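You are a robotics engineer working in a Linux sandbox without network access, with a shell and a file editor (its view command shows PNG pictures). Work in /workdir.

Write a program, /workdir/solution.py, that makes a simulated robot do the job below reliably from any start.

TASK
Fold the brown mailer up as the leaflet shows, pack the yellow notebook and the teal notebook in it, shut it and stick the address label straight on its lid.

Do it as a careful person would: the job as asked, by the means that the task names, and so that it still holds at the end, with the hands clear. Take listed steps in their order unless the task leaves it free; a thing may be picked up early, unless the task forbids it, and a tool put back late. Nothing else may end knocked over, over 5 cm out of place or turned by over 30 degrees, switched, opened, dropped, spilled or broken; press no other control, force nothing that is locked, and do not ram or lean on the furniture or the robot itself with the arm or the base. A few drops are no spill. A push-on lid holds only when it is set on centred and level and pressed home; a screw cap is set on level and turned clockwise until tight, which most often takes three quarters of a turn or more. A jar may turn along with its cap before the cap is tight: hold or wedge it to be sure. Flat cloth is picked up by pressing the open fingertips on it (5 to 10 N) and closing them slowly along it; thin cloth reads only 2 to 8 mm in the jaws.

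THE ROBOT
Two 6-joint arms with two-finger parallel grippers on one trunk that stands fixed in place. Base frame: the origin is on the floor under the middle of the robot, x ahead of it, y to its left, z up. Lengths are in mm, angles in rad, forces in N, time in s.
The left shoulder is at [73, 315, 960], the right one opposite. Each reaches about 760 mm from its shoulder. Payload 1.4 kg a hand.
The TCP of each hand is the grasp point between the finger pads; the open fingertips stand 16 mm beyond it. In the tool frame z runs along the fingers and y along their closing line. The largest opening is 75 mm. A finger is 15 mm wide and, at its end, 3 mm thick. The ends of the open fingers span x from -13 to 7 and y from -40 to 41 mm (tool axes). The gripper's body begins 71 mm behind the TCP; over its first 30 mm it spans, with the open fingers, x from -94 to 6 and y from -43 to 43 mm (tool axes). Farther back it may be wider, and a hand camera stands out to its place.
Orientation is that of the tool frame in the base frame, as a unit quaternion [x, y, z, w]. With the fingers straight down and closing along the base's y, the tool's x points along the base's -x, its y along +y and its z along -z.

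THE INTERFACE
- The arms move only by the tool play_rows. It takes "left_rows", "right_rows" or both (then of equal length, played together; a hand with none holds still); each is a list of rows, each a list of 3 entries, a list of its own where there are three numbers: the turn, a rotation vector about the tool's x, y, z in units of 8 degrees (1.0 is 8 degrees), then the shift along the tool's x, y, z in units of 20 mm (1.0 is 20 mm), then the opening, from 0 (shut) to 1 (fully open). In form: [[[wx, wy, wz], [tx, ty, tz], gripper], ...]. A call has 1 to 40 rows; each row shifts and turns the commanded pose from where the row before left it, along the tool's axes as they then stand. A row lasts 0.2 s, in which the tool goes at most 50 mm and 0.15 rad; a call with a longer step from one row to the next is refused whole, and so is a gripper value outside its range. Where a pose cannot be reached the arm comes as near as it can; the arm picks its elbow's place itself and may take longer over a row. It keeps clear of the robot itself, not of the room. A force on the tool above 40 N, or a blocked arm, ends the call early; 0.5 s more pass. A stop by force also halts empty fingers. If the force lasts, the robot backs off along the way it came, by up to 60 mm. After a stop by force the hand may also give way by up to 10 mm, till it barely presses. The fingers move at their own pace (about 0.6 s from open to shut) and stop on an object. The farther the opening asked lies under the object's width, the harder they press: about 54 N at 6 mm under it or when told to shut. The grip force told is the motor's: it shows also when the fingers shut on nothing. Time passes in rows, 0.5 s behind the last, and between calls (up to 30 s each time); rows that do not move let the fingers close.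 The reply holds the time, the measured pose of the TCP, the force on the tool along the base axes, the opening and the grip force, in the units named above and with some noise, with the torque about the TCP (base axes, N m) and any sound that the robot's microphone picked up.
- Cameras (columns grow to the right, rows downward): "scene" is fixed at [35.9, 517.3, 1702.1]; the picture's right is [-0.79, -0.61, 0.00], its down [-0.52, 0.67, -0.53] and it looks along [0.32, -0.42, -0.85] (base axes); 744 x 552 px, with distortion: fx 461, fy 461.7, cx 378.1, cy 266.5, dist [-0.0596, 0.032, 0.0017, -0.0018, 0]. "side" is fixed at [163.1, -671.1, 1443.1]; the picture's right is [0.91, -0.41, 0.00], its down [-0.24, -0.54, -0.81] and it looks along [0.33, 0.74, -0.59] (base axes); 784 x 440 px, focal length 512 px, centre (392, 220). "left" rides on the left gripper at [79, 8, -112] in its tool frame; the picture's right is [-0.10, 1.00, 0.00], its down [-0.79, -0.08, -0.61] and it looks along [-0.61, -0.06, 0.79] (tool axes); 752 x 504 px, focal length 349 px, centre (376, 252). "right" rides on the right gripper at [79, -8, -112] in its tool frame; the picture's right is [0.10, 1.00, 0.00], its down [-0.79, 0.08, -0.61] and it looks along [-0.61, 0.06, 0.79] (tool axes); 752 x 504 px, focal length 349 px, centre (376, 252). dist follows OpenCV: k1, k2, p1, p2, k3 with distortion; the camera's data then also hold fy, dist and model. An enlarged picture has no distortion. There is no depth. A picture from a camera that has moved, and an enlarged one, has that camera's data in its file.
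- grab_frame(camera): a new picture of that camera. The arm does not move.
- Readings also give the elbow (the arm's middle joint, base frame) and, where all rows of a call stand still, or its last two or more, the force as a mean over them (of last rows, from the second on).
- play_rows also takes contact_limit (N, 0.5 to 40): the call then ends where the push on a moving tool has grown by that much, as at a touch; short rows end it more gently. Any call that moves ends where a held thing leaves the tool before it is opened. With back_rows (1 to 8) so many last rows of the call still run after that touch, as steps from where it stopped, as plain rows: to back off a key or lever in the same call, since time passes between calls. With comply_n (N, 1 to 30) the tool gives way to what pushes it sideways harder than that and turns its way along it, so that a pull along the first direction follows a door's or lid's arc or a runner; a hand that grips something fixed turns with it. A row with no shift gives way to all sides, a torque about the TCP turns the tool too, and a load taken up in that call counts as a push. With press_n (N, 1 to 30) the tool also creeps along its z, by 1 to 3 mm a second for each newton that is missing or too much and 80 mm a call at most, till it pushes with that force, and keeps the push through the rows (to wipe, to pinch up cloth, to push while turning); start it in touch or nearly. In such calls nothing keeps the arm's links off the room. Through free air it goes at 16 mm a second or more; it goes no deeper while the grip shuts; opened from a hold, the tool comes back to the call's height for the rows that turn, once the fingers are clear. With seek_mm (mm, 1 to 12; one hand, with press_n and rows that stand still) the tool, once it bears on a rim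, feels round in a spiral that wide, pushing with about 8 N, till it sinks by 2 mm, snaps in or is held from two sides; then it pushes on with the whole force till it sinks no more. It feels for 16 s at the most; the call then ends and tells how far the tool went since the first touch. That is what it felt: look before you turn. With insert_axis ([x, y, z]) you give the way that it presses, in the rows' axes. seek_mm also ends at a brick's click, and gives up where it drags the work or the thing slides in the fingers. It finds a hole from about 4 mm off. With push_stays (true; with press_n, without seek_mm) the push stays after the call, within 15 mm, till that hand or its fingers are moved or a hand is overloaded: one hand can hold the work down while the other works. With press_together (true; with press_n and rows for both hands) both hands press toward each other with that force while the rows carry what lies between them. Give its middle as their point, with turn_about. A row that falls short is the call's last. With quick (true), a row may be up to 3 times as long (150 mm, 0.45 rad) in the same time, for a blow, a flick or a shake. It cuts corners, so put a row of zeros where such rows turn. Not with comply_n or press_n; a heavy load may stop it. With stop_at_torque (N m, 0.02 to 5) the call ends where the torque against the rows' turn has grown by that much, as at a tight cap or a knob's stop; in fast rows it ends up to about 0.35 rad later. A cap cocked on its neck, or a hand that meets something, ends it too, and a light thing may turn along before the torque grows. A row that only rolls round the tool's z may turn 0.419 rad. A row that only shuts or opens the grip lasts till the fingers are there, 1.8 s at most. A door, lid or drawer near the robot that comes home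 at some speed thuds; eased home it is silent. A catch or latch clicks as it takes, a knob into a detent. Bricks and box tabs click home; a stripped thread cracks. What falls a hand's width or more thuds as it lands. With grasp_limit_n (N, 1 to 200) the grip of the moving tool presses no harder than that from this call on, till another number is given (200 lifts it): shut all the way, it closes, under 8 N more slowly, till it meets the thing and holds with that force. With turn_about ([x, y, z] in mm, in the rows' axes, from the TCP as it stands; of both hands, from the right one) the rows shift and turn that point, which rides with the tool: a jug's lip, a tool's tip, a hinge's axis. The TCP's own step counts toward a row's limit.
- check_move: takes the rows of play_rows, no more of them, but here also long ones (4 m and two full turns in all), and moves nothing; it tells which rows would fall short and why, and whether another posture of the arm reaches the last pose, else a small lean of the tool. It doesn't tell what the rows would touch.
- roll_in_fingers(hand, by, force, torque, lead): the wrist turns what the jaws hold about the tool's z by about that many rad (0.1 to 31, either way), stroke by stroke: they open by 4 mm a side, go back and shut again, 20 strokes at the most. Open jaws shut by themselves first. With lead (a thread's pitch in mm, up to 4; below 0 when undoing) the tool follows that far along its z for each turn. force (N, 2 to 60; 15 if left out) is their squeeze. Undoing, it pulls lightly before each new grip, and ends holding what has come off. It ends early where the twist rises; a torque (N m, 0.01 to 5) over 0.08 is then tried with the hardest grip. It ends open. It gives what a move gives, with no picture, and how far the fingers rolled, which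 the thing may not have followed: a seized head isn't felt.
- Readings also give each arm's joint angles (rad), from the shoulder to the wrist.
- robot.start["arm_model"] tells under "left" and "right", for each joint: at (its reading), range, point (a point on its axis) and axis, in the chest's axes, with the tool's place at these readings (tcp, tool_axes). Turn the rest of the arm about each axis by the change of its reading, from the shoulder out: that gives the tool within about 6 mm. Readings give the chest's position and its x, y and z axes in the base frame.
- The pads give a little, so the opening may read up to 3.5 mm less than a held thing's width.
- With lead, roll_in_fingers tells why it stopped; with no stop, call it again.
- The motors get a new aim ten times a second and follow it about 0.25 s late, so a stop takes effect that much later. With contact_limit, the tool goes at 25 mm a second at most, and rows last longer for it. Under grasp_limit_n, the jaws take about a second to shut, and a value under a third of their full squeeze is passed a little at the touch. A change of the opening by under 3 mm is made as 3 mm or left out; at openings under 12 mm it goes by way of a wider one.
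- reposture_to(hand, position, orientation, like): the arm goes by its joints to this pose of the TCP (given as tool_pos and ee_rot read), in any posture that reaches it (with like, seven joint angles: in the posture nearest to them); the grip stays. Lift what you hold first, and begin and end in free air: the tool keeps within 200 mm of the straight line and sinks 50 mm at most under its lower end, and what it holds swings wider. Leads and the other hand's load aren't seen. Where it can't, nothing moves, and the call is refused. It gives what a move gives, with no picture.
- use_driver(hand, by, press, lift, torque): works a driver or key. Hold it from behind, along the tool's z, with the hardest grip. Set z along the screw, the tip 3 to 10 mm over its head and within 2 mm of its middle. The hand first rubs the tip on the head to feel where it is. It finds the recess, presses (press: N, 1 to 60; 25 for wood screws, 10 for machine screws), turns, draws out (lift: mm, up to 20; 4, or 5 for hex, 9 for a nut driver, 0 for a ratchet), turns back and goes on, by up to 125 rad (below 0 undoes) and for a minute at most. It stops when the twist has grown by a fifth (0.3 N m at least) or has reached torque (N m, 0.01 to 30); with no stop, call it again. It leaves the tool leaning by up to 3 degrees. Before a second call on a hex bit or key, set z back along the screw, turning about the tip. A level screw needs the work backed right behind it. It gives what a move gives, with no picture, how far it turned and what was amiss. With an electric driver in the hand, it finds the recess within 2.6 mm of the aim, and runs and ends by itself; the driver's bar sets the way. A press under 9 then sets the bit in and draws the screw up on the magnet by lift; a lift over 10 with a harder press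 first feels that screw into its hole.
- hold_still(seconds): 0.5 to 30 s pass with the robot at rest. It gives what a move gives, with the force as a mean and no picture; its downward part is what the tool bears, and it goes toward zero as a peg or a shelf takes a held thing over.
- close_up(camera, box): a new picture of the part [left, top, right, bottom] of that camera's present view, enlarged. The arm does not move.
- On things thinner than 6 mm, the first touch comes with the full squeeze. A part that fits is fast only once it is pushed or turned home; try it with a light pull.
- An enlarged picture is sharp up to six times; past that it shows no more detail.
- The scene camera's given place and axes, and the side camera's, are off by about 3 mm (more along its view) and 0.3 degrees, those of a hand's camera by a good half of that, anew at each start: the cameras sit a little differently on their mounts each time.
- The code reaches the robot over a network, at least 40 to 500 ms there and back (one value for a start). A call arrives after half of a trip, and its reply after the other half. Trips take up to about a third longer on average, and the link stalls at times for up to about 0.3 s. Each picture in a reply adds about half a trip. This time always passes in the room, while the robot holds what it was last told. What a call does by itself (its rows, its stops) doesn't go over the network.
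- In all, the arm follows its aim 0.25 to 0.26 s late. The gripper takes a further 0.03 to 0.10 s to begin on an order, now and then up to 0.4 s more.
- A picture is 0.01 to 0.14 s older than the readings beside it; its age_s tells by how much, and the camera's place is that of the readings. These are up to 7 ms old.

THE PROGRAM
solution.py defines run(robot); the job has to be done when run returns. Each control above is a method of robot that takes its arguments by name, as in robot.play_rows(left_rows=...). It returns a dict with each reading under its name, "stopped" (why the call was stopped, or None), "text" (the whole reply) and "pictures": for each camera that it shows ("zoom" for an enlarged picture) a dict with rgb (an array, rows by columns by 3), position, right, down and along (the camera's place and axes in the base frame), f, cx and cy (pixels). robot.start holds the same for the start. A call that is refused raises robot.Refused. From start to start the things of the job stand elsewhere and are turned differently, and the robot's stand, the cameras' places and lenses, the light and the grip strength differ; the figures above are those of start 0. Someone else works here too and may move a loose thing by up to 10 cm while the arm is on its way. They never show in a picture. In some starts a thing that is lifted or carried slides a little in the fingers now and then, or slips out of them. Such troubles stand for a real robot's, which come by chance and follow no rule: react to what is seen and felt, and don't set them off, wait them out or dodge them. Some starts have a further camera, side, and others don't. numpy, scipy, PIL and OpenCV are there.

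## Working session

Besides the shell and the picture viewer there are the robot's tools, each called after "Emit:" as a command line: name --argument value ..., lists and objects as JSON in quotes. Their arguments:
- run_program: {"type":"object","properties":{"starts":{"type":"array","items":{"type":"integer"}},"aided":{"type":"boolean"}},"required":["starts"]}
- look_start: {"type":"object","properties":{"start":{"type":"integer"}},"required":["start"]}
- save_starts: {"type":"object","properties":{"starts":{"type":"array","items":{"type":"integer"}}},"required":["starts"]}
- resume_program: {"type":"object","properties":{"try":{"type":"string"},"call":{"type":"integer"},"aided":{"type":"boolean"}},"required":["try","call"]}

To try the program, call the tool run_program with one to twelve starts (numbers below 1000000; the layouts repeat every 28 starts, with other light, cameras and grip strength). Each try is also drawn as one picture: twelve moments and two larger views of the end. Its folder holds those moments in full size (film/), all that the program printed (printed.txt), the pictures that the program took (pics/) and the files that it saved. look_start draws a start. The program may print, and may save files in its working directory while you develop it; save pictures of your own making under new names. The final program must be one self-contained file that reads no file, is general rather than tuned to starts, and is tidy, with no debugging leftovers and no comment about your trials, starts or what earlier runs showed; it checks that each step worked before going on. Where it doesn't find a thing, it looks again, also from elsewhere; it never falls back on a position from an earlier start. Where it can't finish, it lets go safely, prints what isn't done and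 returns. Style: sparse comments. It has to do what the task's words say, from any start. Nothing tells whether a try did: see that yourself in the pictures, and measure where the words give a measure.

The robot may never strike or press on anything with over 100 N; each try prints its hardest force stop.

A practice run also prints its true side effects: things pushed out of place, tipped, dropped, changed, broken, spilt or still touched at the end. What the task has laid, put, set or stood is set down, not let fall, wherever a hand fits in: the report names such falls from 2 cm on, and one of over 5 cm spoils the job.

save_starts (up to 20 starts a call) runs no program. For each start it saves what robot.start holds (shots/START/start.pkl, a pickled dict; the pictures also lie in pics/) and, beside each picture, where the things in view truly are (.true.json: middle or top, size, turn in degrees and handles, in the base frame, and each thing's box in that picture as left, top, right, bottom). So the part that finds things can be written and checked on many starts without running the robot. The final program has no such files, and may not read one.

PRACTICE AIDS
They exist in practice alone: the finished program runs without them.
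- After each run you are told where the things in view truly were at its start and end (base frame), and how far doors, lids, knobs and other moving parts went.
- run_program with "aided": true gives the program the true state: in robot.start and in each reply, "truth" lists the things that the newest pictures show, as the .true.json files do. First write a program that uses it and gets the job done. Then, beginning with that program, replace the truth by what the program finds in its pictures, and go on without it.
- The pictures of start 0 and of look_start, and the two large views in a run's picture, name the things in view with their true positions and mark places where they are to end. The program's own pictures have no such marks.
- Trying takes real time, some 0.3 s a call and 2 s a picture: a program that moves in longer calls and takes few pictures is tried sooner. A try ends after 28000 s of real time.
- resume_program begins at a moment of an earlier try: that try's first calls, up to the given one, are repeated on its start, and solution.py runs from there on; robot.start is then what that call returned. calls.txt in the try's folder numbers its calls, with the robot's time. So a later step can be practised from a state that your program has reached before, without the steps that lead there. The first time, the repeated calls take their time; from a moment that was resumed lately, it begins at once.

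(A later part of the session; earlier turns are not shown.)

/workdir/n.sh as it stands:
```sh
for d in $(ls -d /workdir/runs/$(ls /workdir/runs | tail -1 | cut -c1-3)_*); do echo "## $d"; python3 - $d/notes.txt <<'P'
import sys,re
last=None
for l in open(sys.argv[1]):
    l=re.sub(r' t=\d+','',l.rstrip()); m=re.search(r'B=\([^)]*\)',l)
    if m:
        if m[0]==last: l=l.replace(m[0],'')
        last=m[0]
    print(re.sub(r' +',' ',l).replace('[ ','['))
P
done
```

```bash
cd /workdir && sh n.sh
```

```text
## /workdir/runs/057_start19
== roll_side(1)
rolled #198 B=(404.5,34.7,-88.7) fearR=90 bearR=90 outerR=90 topR=89 innerR=11 |r e=[0.1 -2.2 -2.1] F=[-0.6 -0.2 -2.6] w=52
wiped #199 outerR=89 topR=98 innerR=54 |r e=[0.6 3.3 4.7] F=[-0.5 0.1 -3.2] w=29
tilt 0 0 #201 outerR=90 topR=71 innerR=101 |r e=[-2.3 2.6 4. ] F=[-0. 0.3 -1.4] w=14
tilt 0 -3 #202 innerR=110 |r e=[-0.3 2.1 4. ] F=[-0.4 0.3 0. ] w=9
tilt 6 0 #203 B=(405.2,34.5,-88.5) topR=74 innerR=107 |r e=[-0.2 3. 4.4] F=[0.9 -0.7 2. ] w=10
 [204] heard: click .. heard: click, click
tilt 12 5 #204 B=(405.1,34.6,-88.3) topR=80 innerR=100 |r e=[-0.9 2.4 3.5] F=[0.8 -0.8 -2. ] w=12
tilt 12 12 #205 |r e=[-0.5 1.4 2.2] F=[0.4 -0.2 -10.3] w=13
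ridge #210 topR=87 innerR=92 front=88 |r e=[0.5 -1.8 -0.5] F=[-0.2 0.4 -16.2] w=0
done 50s #215 outerR=89
== fold_ears(-1)
fit left [120.2 27.2 201.4 0.1] 17.1
fit left [116.4 26.7 211.7 0.4] 20.0
fit right [-49.6 -16.7 66.2 27.7 287.8] 16.3
ear #222 B=(405.2,34.8,-88.4) back=89 bearL=150 |l e=[0.5 4.1 1.5] F=[0.6 0.5 -0.7] w=0
ear #226 B=(405.2,35.0,-88.4) fearL=150 bearL=88 |l e=[-1.1 -3.7 -0.4] F=[0.7 -0.3 -0.7] w=0
done 83s #230 fearL=88
== raise_side(-1)
pried #234 B=(405.4,35.3,-88.4) outerL=5 topL=9 innerL=9 |l e=[1.6 -2.7 0.1] F=[7.1 0.4 -0.2] w=75
let go #235 outerL=1 topL=1 innerL=1
pried #238 outerL=28 topL=14 innerL=12 |l e=[3.4 -1.7 -0.5] F=[3.4 0.1 0.1] w=75
let go #239 outerL=11 topL=1 innerL=1
under #243 |l e=[-4.3 0.1 -1.2] F=[1. -0. -0.3] w=0 |r e=[2.7 -5.1 -1.7] F=[-3.5 0.8 -21.3] w=0
sweep 32 lag 2 rho 97/91 R 1.8 #244 outerL=24 topL=8 innerL=7
sweep 50 lag 2 rho 90/88 R 2.1 #245 outerL=33 topL=21 innerL=13
sweep 69 lag -4 rho 86/88 R 2.4 #246 B=(405.5,35.4,-88.4) outerL=65 topL=15 innerL=6
sweep 90 lag -3 rho 81/81 R 1.6 #247 fearL=89 outerL=85
done 65s #250 
== roll_side(-1)
rolled #251 fearL=90 outerL=90 bearL=90 topL=84 innerL=11 |l e=[2.8 -1.6 -1.7] F=[0.4 0.2 -3.2] w=52
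wiped #252 B=(405.5,35.6,-88.3) topL=99 innerL=52 |l e=[-0.1 2.6 2.5] F=[0.2 0. -2.5] w=28
tilt 0 0 #254 topL=79 innerL=86 |l e=[3.3 2.7 2.8] F=[-0.5 -0.6 0.5] w=18
tilt 0 -3 #255 B=(405.4,35.5,-88.5) topL=70 innerL=110 |l e=[-0.4 2.1 3.1] F=[0.5 0.4 0.5] w=9
tilt 6 0 #256 B=(405.9,35.5,-88.8) topL=74 innerL=106 |l e=[0.7 3.3 3.4] F=[-0.7 -0.9 2.5] w=10
 [257] heard: click .. heard: click, click
tilt 12 5 #257 B=(406.2,35.5,-88.5) topL=80 innerL=100 |l e=[1.1 2.2 1.7] F=[-0.6 -1.7 0.1] w=12
tilt 12 12 #258 |l e=[2. 0.7 0.9] F=[-0.3 -0.6 -9.3] w=13
ridge #263 front=89 topL=86 innerL=93 |l e=[0.1 -5.5 -4.3] F=[-0.2 0.1 -13.6] w=0
done 51s #268 B=(406.1,35.7,-88.7) outerL=89
== turn(400,0,-90)
fit left [-2.4 -2.3 -1.3 4.3] 20.0
gripped #272 B=(406.0,35.6,-88.9) front=92 |l e=[-0.8 0.5 -1.8] F=[0.1 -0.2 0.5] w=3
done 29s #279 B=(400.8,0.3,-89.3)
== fake_books
done 1s #280 
== pack('teal')
fit left [20.] 20.0
gripped #283 B=(400.6,0.3,-89.4) |l e=[0.3 -1.9 -1.7] F=[0.2 -0.4 1.4] w=7
above #285 |l e=[-3.8 -4.2 -5.7] F=[0.6 1.4 -1. ] w=7
rung 40 [10. 23.9 38.5] tilt132 #288 B=(400.5,-0.2,-89.2) |l e=[-1. -2.7 -2.7] F=[0.1 0.9 -0.8] w=15
rung 42 [10. 21.9 37.5] tilt135 #289 |l e=[0.6 -3.5 -4.1] F=[-0.4 -1. 1.2] w=30
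rung 55 [8.9 17.9 26.5] tilt152 #290 B=(401.0,0.2,-89.3) |l e=[1.1 -4.6 -2.5] F=[0.1 0.3 -0.4] w=50
rung 68 [7.9 12.9 5.5] tilt180 #291 B=(401.7,0.2,-89.3) |l e=[1.1 -3.2 0. ] F=[-0.1 -0.3 0.2] w=60
rung 80 [7.9 12.9 5.5] tilt180 #292 |l e=[1.7 -0.9 0.5] F=[-0.3 -0.4 0.5] w=63
rung 80 [7.9 11.9 5.5] tilt180 #293 B=(400.3,0.6,-89.1) front=90 |l e=[0.5 2. -0.1] F=[-0.2 -0.9 0.9] w=63
rung 80 [7.9 11.9 5.5] tilt180 #294 B=(399.4,0.7,-89.1) |l e=[0.2 -0.5 -1.9] F=[-0. -0.4 0.7] w=63
done 41s #298 B=(399.5,0.6,-89.1)
== pack('yellow')
fit left [20.] 20.0
gripped #301 B=(399.8,0.5,-88.9) |l e=[1.9 -3. -2.9] F=[0.2 -0.7 2.6] w=7
above #303 B=(399.5,0.6,-89.0) |l e=[-2.1 -4.1 -6.2] F=[0.2 0.7 0.3] w=7
rung 40 [7.4 25.2 46.5] tilt131 #306 B=(399.4,0.7,-89.1) |l e=[-0.4 -0.9 -1.1] F=[0.3 1. -1. ] w=15
rung 42 [6.4 24.2 44.5] tilt135 #307 |l e=[1. -2.5 -2.1] F=[-0.1 -0.2 0.3] w=30
rung 55 [6.3 18.2 34.5] tilt151 #308 B=(399.4,0.6,-89.1) |l e=[-0. -4. -2.3] F=[-0.1 0.1 0.3] w=50
rung 68 [5.2 13.3 12.5] tilt180 #309 B=(399.6,0.6,-89.2) |l e=[-0.2 -1.8 -0.5] F=[-0.5 -0.8 1.3] w=60
rung 80 [5.2 13.3 12.5] tilt180 #310 |l e=[1.5 -0.1 1.6] F=[-0.2 -0.2 -0. ] w=63
rung 80 [5.2 13.3 12.5] tilt180 #311 |l e=[-1.2 -0.1 -0.9] F=[-0.1 -0.5 1.1] w=63
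rung 80 [5.2 13.3 12.5] tilt180 #312 B=(399.5,0.6,-89.0) |l e=[0.8 0.2 -1.3] F=[-0. -0.1 0.2] w=63
done 37s #316 B=(399.8,0.6,-89.3)
== fold_wing(1)
fit right [224.] 19.2
gripped #319 B=(399.4,0.7,-89.1) |r e=[-0.4 0.5 -1.6] F=[0.7 -0.3 1.1] w=2
twist 30 #320 B=(428.0,13.1,-105.3 z763 t1) wingR=13 back=90 |r e=[2.2 0.1 -2.7] F=[0.6 -1.1 -3.3] w=2
twist 60 #321 B=(490.1,13.6,-137.1 z768 t4) wingR=12 lid=6 |r e=[6.1 1. -2.7] F=[-0.9 -0.9 -4.7] w=2
twist 90 #322 B=(541.9,-16.4,-168.1 z771 t6) lid=4 |r e=[8.1 0.6 -2.2] F=[-1.3 -0.1 -6.4] w=2
twist 120 #323 B=(566.7,-56.2,167.7 z773 t6) wingR=17 lid=1 |r e=[8.7 -1.3 -2.6] F=[-1.1 -0.7 -6. ] w=2
twist 145 #324 B=(566.0,-56.1,167.1 z772 t6) wingR=40 lid=2 |r e=[8.9 -1.3 -3.4] F=[-1.2 -0.4 -6.4] w=2
done 62s #334 B=(533.0,-7.3,-165.9) wingR=16 lid=4
== fold_wing(-1)
fit left [232.] -258.7
Traceback (most recent call last):
 File "solution.py", line 1560, in run
 print('==',step); t=time.time(); eval('job.'+step+('' if '(' in step else '()')); done.append(step)
 ~~~~^^^^^^^^^^^^^^^^^^^^^^^^^^^^^^^^^^^^^^^^^^^
 File "<string>", line 1, in <module>
 File "solution.py", line 1362, in fold_wing
 _, (heading,) = rig.either(make, [224], [8], [hand])
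 ~~~~~~~~~~^^^^^^^^^^^^^^^^^^^^^^^^^^
 File "solution.py", line 708, in either
 raise Stuck('there is no room for a hand')
<run_path>.Stuck: there is no room for a hand
```

```bash
cd /workdir && ls && wc -l *.py
```

```text
arm.py
core.py
dev.py
draw.py
job.py
lg.py
mk.py
model.py
n.sh
off.py
old
pics
plan.py
q.py
runs
shots
show.py
sight.py
solid.py
solution.py
st.py
st_front.py
st_main.py
start0
ut.py
v
vis.py
   191 arm.py
   107 core.py
   108 dev.py
    21 draw.py
   558 job.py
    17 lg.py
    13 mk.py
    37 model.py
    73 off.py
   168 plan.py
    14 q.py
    12 show.py
   182 sight.py
    87 solid.py
  1570 solution.py
     3 st.py
    40 st_front.py
     3 st_main.py
    40 ut.py
   127 vis.py
  3371 total
```

```bash
cd /workdir && cat core.py model.py arm.py
```

```text
import re

import numpy as np
import cv2
from scipy.spatial import ConvexHull
from scipy.spatial.transform import Rotation as Rot

np.set_printoptions(precision=1, suppress=True, linewidth=200)
HANDS = ('left', 'right')
X, Y, Z = np.eye(3)
TIP = np.array([0, 0, 16.])


def unit(v):
    v = np.asarray(v, float)
    return v / np.linalg.norm(v)


def rot(v):
    return cv2.Rodrigues(np.asarray(v, float))[0]


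def rotvec(R):
    return Rot.from_matrix(R).as_rotvec()


def pose(R=None, p=None):
    T = np.eye(4)
    if R is not None:
        T[:3, :3] = R
    if p is not None:
        T[:3, 3] = p
    return T


def inv(T):
    return pose(T[:3, :3].T, -T[:3, :3].T @ T[:3, 3])


def apply(T, P):
    return np.asarray(P, float) @ T[:3, :3].T + T[:3, 3]


def hinge(point, axis, angle):
    R = rot(np.asarray(axis, float) * angle)
    return pose(R, point - R @ point)


def aim(z, x):
    """Tool orientation with the fingers along z and the camera side toward x."""
    z = unit(z)
    x = unit(x - np.dot(x, z) * z)
    return np.column_stack([x, np.cross(z, x), z])


def blend(A, B, s):
    return pose(A[:3, :3] @ rot(s * rotvec(A[:3, :3].T @ B[:3, :3])), A[:3, 3] + s * (B[:3, 3] - A[:3, 3]))


def wrap(a):
    return (a + np.pi) % (2 * np.pi) - np.pi


class Chain:
    """Kinematics of one arm; joint vectors have six entries."""
    REST = np.array([0, 0, np.pi / 2, np.pi / 2, np.pi / 2, 0])
    LO = np.array([-2.583, -1.536, 0.035, -1.536, 0.035, -2.059])
    HI = np.array([3.019, 2.059, 3.054, 1.536, 3.107, 2.059])

    def __init__(self, hand):
        s = self.s = 1 if hand == 'left' else -1
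        self.base = np.array([60., 300 * s, 960])
        self.points = self.base + np.array([[0, 0, 0], [20, 0, 0], [20, 0, 264], [265, 0, 324], [265, 0, 250], [265, 0, 250.]])
        self.axes = np.array([-s * Z, Y, Y, Y, s * X, s * Z])
        self.tool = pose(np.diag([-1., 1, -1]), self.base + [221, 0, 83.7])

    def links(self, q):
        T, out = np.eye(4), []
        for p, a, d in zip(self.points, self.axes, q - self.REST):
            T = T @ hinge(p, a, d)
            out.append(T)
        return out

    def fk(self, q):
        return self.links(q)[-1] @ self.tool

    def ik(self, T):
        x, z = T[:3, 0], T[:3, 2]
        w = T[:3, 3] - 166.3 * z - 44 * x - self.base
        az = np.arctan2(w[1], w[0])
        e, n = np.array([np.cos(az), np.sin(az), 0]), np.array([-np.sin(az), np.cos(az), 0])
        pitch = np.arctan2(-z @ e, -z[2])
        side = np.arcsin(np.clip(z @ n, -1, 1))
        r, h = w @ e + 74 * np.sin(pitch) - 20, w[2] + 74 * np.cos(pitch)
        a, b, d = 264., np.hypot(245, 60), np.hypot(r, h)
        bend = np.arccos(np.clip((d * d - a * a - b * b) / (2 * a * b), -1, 1))
        q2 = np.arctan2(r, h) - np.arctan2(b * np.sin(bend), a + b * np.cos(bend))
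        q3 = bend + np.arctan2(60, 245)
        q = np.array([-self.s * az, q2, q3, wrap(pitch + np.pi - q2 - q3), np.pi / 2 + self.s * side, 0])
        R = self.fk(q)[:3, :3]
        q[5] = -self.s * np.arctan2(x @ R[:, 1], x @ R[:, 0])
        return q, d - (a + b)

    def margin(self, T):
        """Least distance to a joint's end in rad; negative where the pose is out of reach."""
        q, over = self.ik(T)
        return min(np.min(q - self.LO), np.min(self.HI - q), -over / 100)


def _mirror(pts):
    return [(-x, y) for x, y in pts[::-1]]


def _panels():
    """name: (parent, a point of the crease, its axis, outline), in the flat blank's frame; z = 0 is mid card."""
    arc = [(82.5 - 22 + 22 * np.cos(a), 253 + 22 * np.sin(a)) for a in np.linspace(0, np.pi / 2, 5)]
    notch = [(11 * np.cos(a), -110.5 + 11 * np.sin(a)) for a in np.linspace(np.pi, 0, 7)]
    P = {'floor': (None, None, None, [(-98.2, -62.5), (98.2, -62.5), (98.2, 62.5), (-98.2, 62.5)]),
         'front': ('floor', (0, -62.5), -X, [(-95, -110.5)] + notch + [(95, -110.5), (95, -62.5), (-95, -62.5)]),
         'back': ('floor', (0, 62.5), X, [(-95, 62.5), (95, 62.5), (95, 110.5), (-95, 110.5)]),
         'lid': ('back', (0, 110.5), X, [(-87.3, 110.5), (87.3, 110.5), (87.3, 232), (-87.3, 232)]),
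         'tuck': ('lid', (0, 232), X, [(-82.5, 232), (82.5, 232)] + arc + _mirror(arc))}
    ear = [(95, 65.7), (149.5, 65.7), (153.5, 69.7), (153.5, 93), (128.5, 106.5), (95, 109)]
    side = {'fear': ('front', 95, [(x, -y) for x, y in ear[::-1]]),
            'bear': ('back', 95, ear),
            'outer': ('floor', 98.2, [(98.2, -64), (146.2, -64), (146.2, 64), (98.2, 64)]),
            'top': ('outer', 146.2, [(146.2, -60), (153, -60), (153, 60), (146.2, 60)]),
            'inner': ('top', 153, [(153, -59.7), (199.2, -57), (199.2, 57), (153, 59.7)]),
            'wing': ('lid', 87.3, [(87.3, 113), (94, 114.5), (101, 119.5), (110, 131), (119, 146.5), (126.4, 165),
                                   (126.4, 212), (87.3, 225.5)])}
    for s, tag in ((1, 'R'), (-1, 'L')):
        for name, (parent, x, pts) in side.items():
            P[name + tag] = (parent + tag if parent in side else parent, (s * x, 0), -s * Y, pts if s > 0 else _mirror(pts))
    return {k: (a, b and np.array([*b, 0.]), c, np.array([(x, y, 0.) for x, y in d])) for k, (a, b, c, d) in P.items()}


PANELS = _panels()


def panel_poses(B, angles):
    out = {}
    for name, (parent, point, axis, _) in PANELS.items():
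        out[name] = B if parent is None else out[parent] @ hinge(point, axis, np.radians(angles.get(name, 0)))
    return out


class Arm(Chain):
    """An arm with a model of how its true pose differs from its readings."""
    MASS = np.array([0, 1.47, 0.98, 0.47, 0.4, 0.65])
    CENTRES = np.array([[0, 0, 0], [20, 0, 132], [142, 0, 318], [285, 0, 270], [265, 0, 240], [262, 0, 175.]])
    FLEX = np.radians([0, 0.07, 0.08, 0.38, 0.9, 0])
    PLAY = np.radians([0.135, 0.02, 0, 0, 0, 0.035])
    STIFF = np.array([80, 80, 80, 10, 10, 10.])
    DRAG = np.radians([0.17, 0.35, 0.25, 0.15, 0.2, 0.22])
    tip, strength = TIP, 0.826  #DEV
    SIGMA = np.r_[np.radians([1.2, 1, 1, 2.5, 2.5, 2.5, 1.2, 1.2, 0.01]), 6, 6, 4, np.radians([0.15] * 3), 2, 2, 2]

    def __init__(self, hand, reading):
        super().__init__(hand)
        self.hand = hand
        self.errors = np.zeros(18)
        self.way = np.zeros(6)
        self.q, self.strength = None, 1.0
        self.update(reading)
        self.cmd, self.grip, self.push, self.lead = self.read.copy(), 1.0, np.zeros(3), np.zeros(6)
        self.goal, self.load, self.tip = None, [], TIP
        s = self.s
        self.mount = pose(aim([-0.6087, -0.0609 * s, 0.7911], [-0.0995 * s, 0.995, 0]), [79.1, 7.9 * s, -112.5])

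    def update(self, reading):
        h = self.hand
        q = np.delete(reading[h + '_joint angles'], 2)
        self.read = self.fk(q)
        self.width, self.force = reading[h + '_gripper_width'], np.array(reading[h + '_wrist_force'])
        if self.width < 1 and reading[h + '_grasp_force'] > 30:
            self.strength = reading[h + '_grasp_force'] / 54
        if self.q is not None:
            self.way = np.clip(self.way + (q - self.q) / 0.003, -1, 1)
        self.q = q

    def sag(self, q):
        links = np.array(self.links(q))
        R, t = links[:, :3, :3], links[:, :3, 3]
        at = np.einsum('nij,nj->ni', R, self.points) + t
        centres = np.einsum('nij,nj->ni', R, self.base + self.CENTRES) + t
        mass = np.cumsum(self.MASS[::-1])[::-1]
        moment = np.cumsum((centres * self.MASS[:, None])[::-1], 0)[::-1] - mass[:, None] * at
        return self.FLEX * 9.81e-3 * (np.cross(moment, -Z) * np.einsum('nij,nj->ni', R, self.axes)).sum(1)

    def stand(self, errors):
        return nudge(pose(None, self.base), errors[6:12]) @ pose(None, -self.base)

    def loaded(self):
        return self.q + self.sag(self.q) - self.PLAY * self.way

    def true(self, q=None, errors=None):
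        """The tool's true pose for loaded joint angles (the present ones if none are given)."""
        e = self.errors if errors is None else errors
        return self.stand(e) @ self.fk((self.loaded() if q is None else q) + e[:6])

    def bent(self):
        """The tool's true pose while it bears on something."""
        return self.true(self.loaded() - self.FLEX * self.STIFF * (self.ik(self.cmd)[0] - self.q - self.DRAG * self.way))

    def camera(self, q=None, errors=None):
        return nudge(self.true(q, errors) @ self.mount, (self.errors if errors is None else errors)[12:])

    def joints_for(self, T):
        q = self.ik(inv(self.stand(self.errors)) @ T)[0] - self.errors[:6]
        return q - self.sag(q)

    def command(self, q, push, lead):
        """The pose to command so that the joints come to q while the fingertips push with a force."""
        q = q + self.DRAG * lead
        if push.any():
            links = self.links(q)
            tip = apply(links[-1] @ self.tool, self.tip)
            torque = [np.cross(T[:3, :3] @ a, tip - apply(T, p)) @ push / 1000 for T, a, p in zip(links, self.axes, self.points)]
            q = q + (1 / self.STIFF + self.FLEX) * torque
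        return self.fk(q)

    def slack(self, T):
        T = inv(self.stand(self.errors)) @ T
        q, over = self.ik(T)
        q = q - self.errors[:6]
        return min(np.min(q - self.LO), np.min(self.HI - q), q[2] - 0.55, -over / 100 + 0.5)


class Rig:
    """Moves both arms along paths of true poses."""
    clicks = 0  #DEV

    def __init__(self, robot):
        self.robot, self.reply, self.clicks = robot, robot.start, 0
        self.arms = {h: Arm(h, robot.start) for h in HANDS}

    def __getitem__(self, hand):
        return self.arms[hand]

    def send(self, aims, **options):
        """aims: per hand, one (commanded pose, opening) for each row. False if the move was stopped."""
        while all(aims.values()):
            rows = {}
            for h, seq in aims.items():
                arm, rows[h + '_rows'] = self[h], []
                for T, g in seq[:40]:
                    D = inv(arm.cmd) @ T
                    rows[h + '_rows'].append([(rotvec(D[:3, :3]) / np.radians(8)).tolist(), (D[:3, 3] / 20).tolist(), float(g)])
                    arm.cmd, arm.grip = T, g
            self.take(self.robot.play_rows(**rows, **options))
            stop = self.reply['stopped']
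            if not stop:
                aims = {h: seq[40:] for h, seq in aims.items()}
                continue
            row = re.search(r'row (\d+)', stop)
            if row and 'left the tool' in stop and not any(arm.load for arm in self.arms.values()):
                aims = self.resumed({h: seq[min(int(row[1]), len(seq)) - 1:] for h, seq in aims.items()})
                continue
            for arm in self.arms.values():
                arm.cmd, arm.goal, arm.push = arm.read.copy(), None, np.zeros(3)
            return False
        return True

    def resumed(self, rest):
        """A stop sets both hands' commands to where they are; these aims lead back and go on."""
        count, steps = len(next(iter(rest.values()))), 1
        rest = {h: rest.get(h, [(arm.cmd, arm.grip)] * count) for h, arm in self.arms.items()}
        for h, arm in self.arms.items():
            arm.cmd = arm.read.copy()
            D = inv(arm.cmd) @ rest[h][0][0]
            steps = max(steps, int(max(np.linalg.norm(D[:3, 3]) / 25, np.linalg.norm(rotvec(D[:3, :3])) / 0.1)) + 1)
        return {h: [(blend(self[h].cmd, seq[0][0], k / steps), seq[0][1]) for k in range(1, steps)] + seq for h, seq in rest.items()}

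    def take(self, reply):
        self.reply = reply
        self.clicks += str(reply.get('heard')).count('click')
        for arm in self.arms.values():
            arm.update(reply)

    def drive(self, plans, rest=0, **options):
        """plans: per hand, one (joint angles, opening, push) for each row."""
        aims = {}
        for h, plan in plans.items():
            arm, aims[h] = self[h], []
            before = arm.q
            for q, opening, push in plan:
                arm.lead = np.clip(arm.lead + (q - before) / 0.003, -1, 1)
                aims[h].append((arm.command(q, push, arm.lead), opening))
                before, arm.push = q, push
            aims[h] += aims[h][-1:] * rest
        return self.send(aims, **options)

    def follow(self, paths, step=12.0, turn=0.1, rest=0, **options):
        """paths: per hand, equally many stations (true pose[, opening[, push]]); the way between them is straight."""
        now = {h: (self[h].true() if self[h].goal is None else self[h].goal, self[h].grip, self[h].push) for h in paths}
        plans = {h: [] for h in paths}
        for stations in zip(*paths.values()):
            goal = {}
            for h, s in zip(paths, stations):
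                s = (s if isinstance(s, tuple) else (s,)) + (None, None)
                goal[h] = tuple(old if new is None else np.asarray(new, float) for old, new in zip(now[h], s))
            n = 1
            for h in paths:
                D = inv(now[h][0]) @ goal[h][0]
                n = max(n, np.linalg.norm(D[:3, 3]) / step, np.linalg.norm(rotvec(D[:3, :3])) / turn,
                        np.linalg.norm((goal[h][2] - now[h][2]) / [1.4, 1.4, 3.5]))
            n = int(np.ceil(n - 1e-3))
            for h in paths:
                (A, ga, fa), (B, gb, fb) = now[h], goal[h]
                plans[h] += [(self[h].joints_for(blend(A, B, s)), ga + (gb - ga) * s, fa + (fb - fa) * s) for s in np.arange(1, n + 1) / n]
            now = goal
        for h in paths:
            self[h].goal = now[h][0]
        return self.drive(plans, rest, **options)

    def go(self, hand, *stations, **options):
        return self.follow({hand: stations}, **options)

    def swing(self, goals, rest=0):
        """Through free air by the joints; goals: per hand, (true pose, opening)."""
        ends = {h: (self[h].ik(self[h].cmd)[0], self[h].joints_for(T)) for h, (T, _) in goals.items()}
        n = 1
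        for h, (a, b) in ends.items():
            self[h].goal = goals[h][0]
            way = [self[h].fk(a + (b - a) * s) for s in np.linspace(0, 1, 9)]
            for A, B in zip(way, way[1:]):
                D = inv(A) @ B
                n = max(n, int(np.ceil(8 * max(np.linalg.norm(D[:3, 3]) / 34, np.linalg.norm(rotvec(D[:3, :3])) / 0.125))))
        return self.drive({h: [(a + (b - a) * k / n, goals[h][1], np.zeros(3)) for k in range(1, n + 1)] for h, (a, b) in ends.items()}, rest)

    def jaws(self, hand, opening, **options):
        return self.send({hand: [(self[hand].cmd, opening)]}, **options)

    def wait(self, seconds):
        self.take(self.robot.hold_still(seconds=seconds))
```

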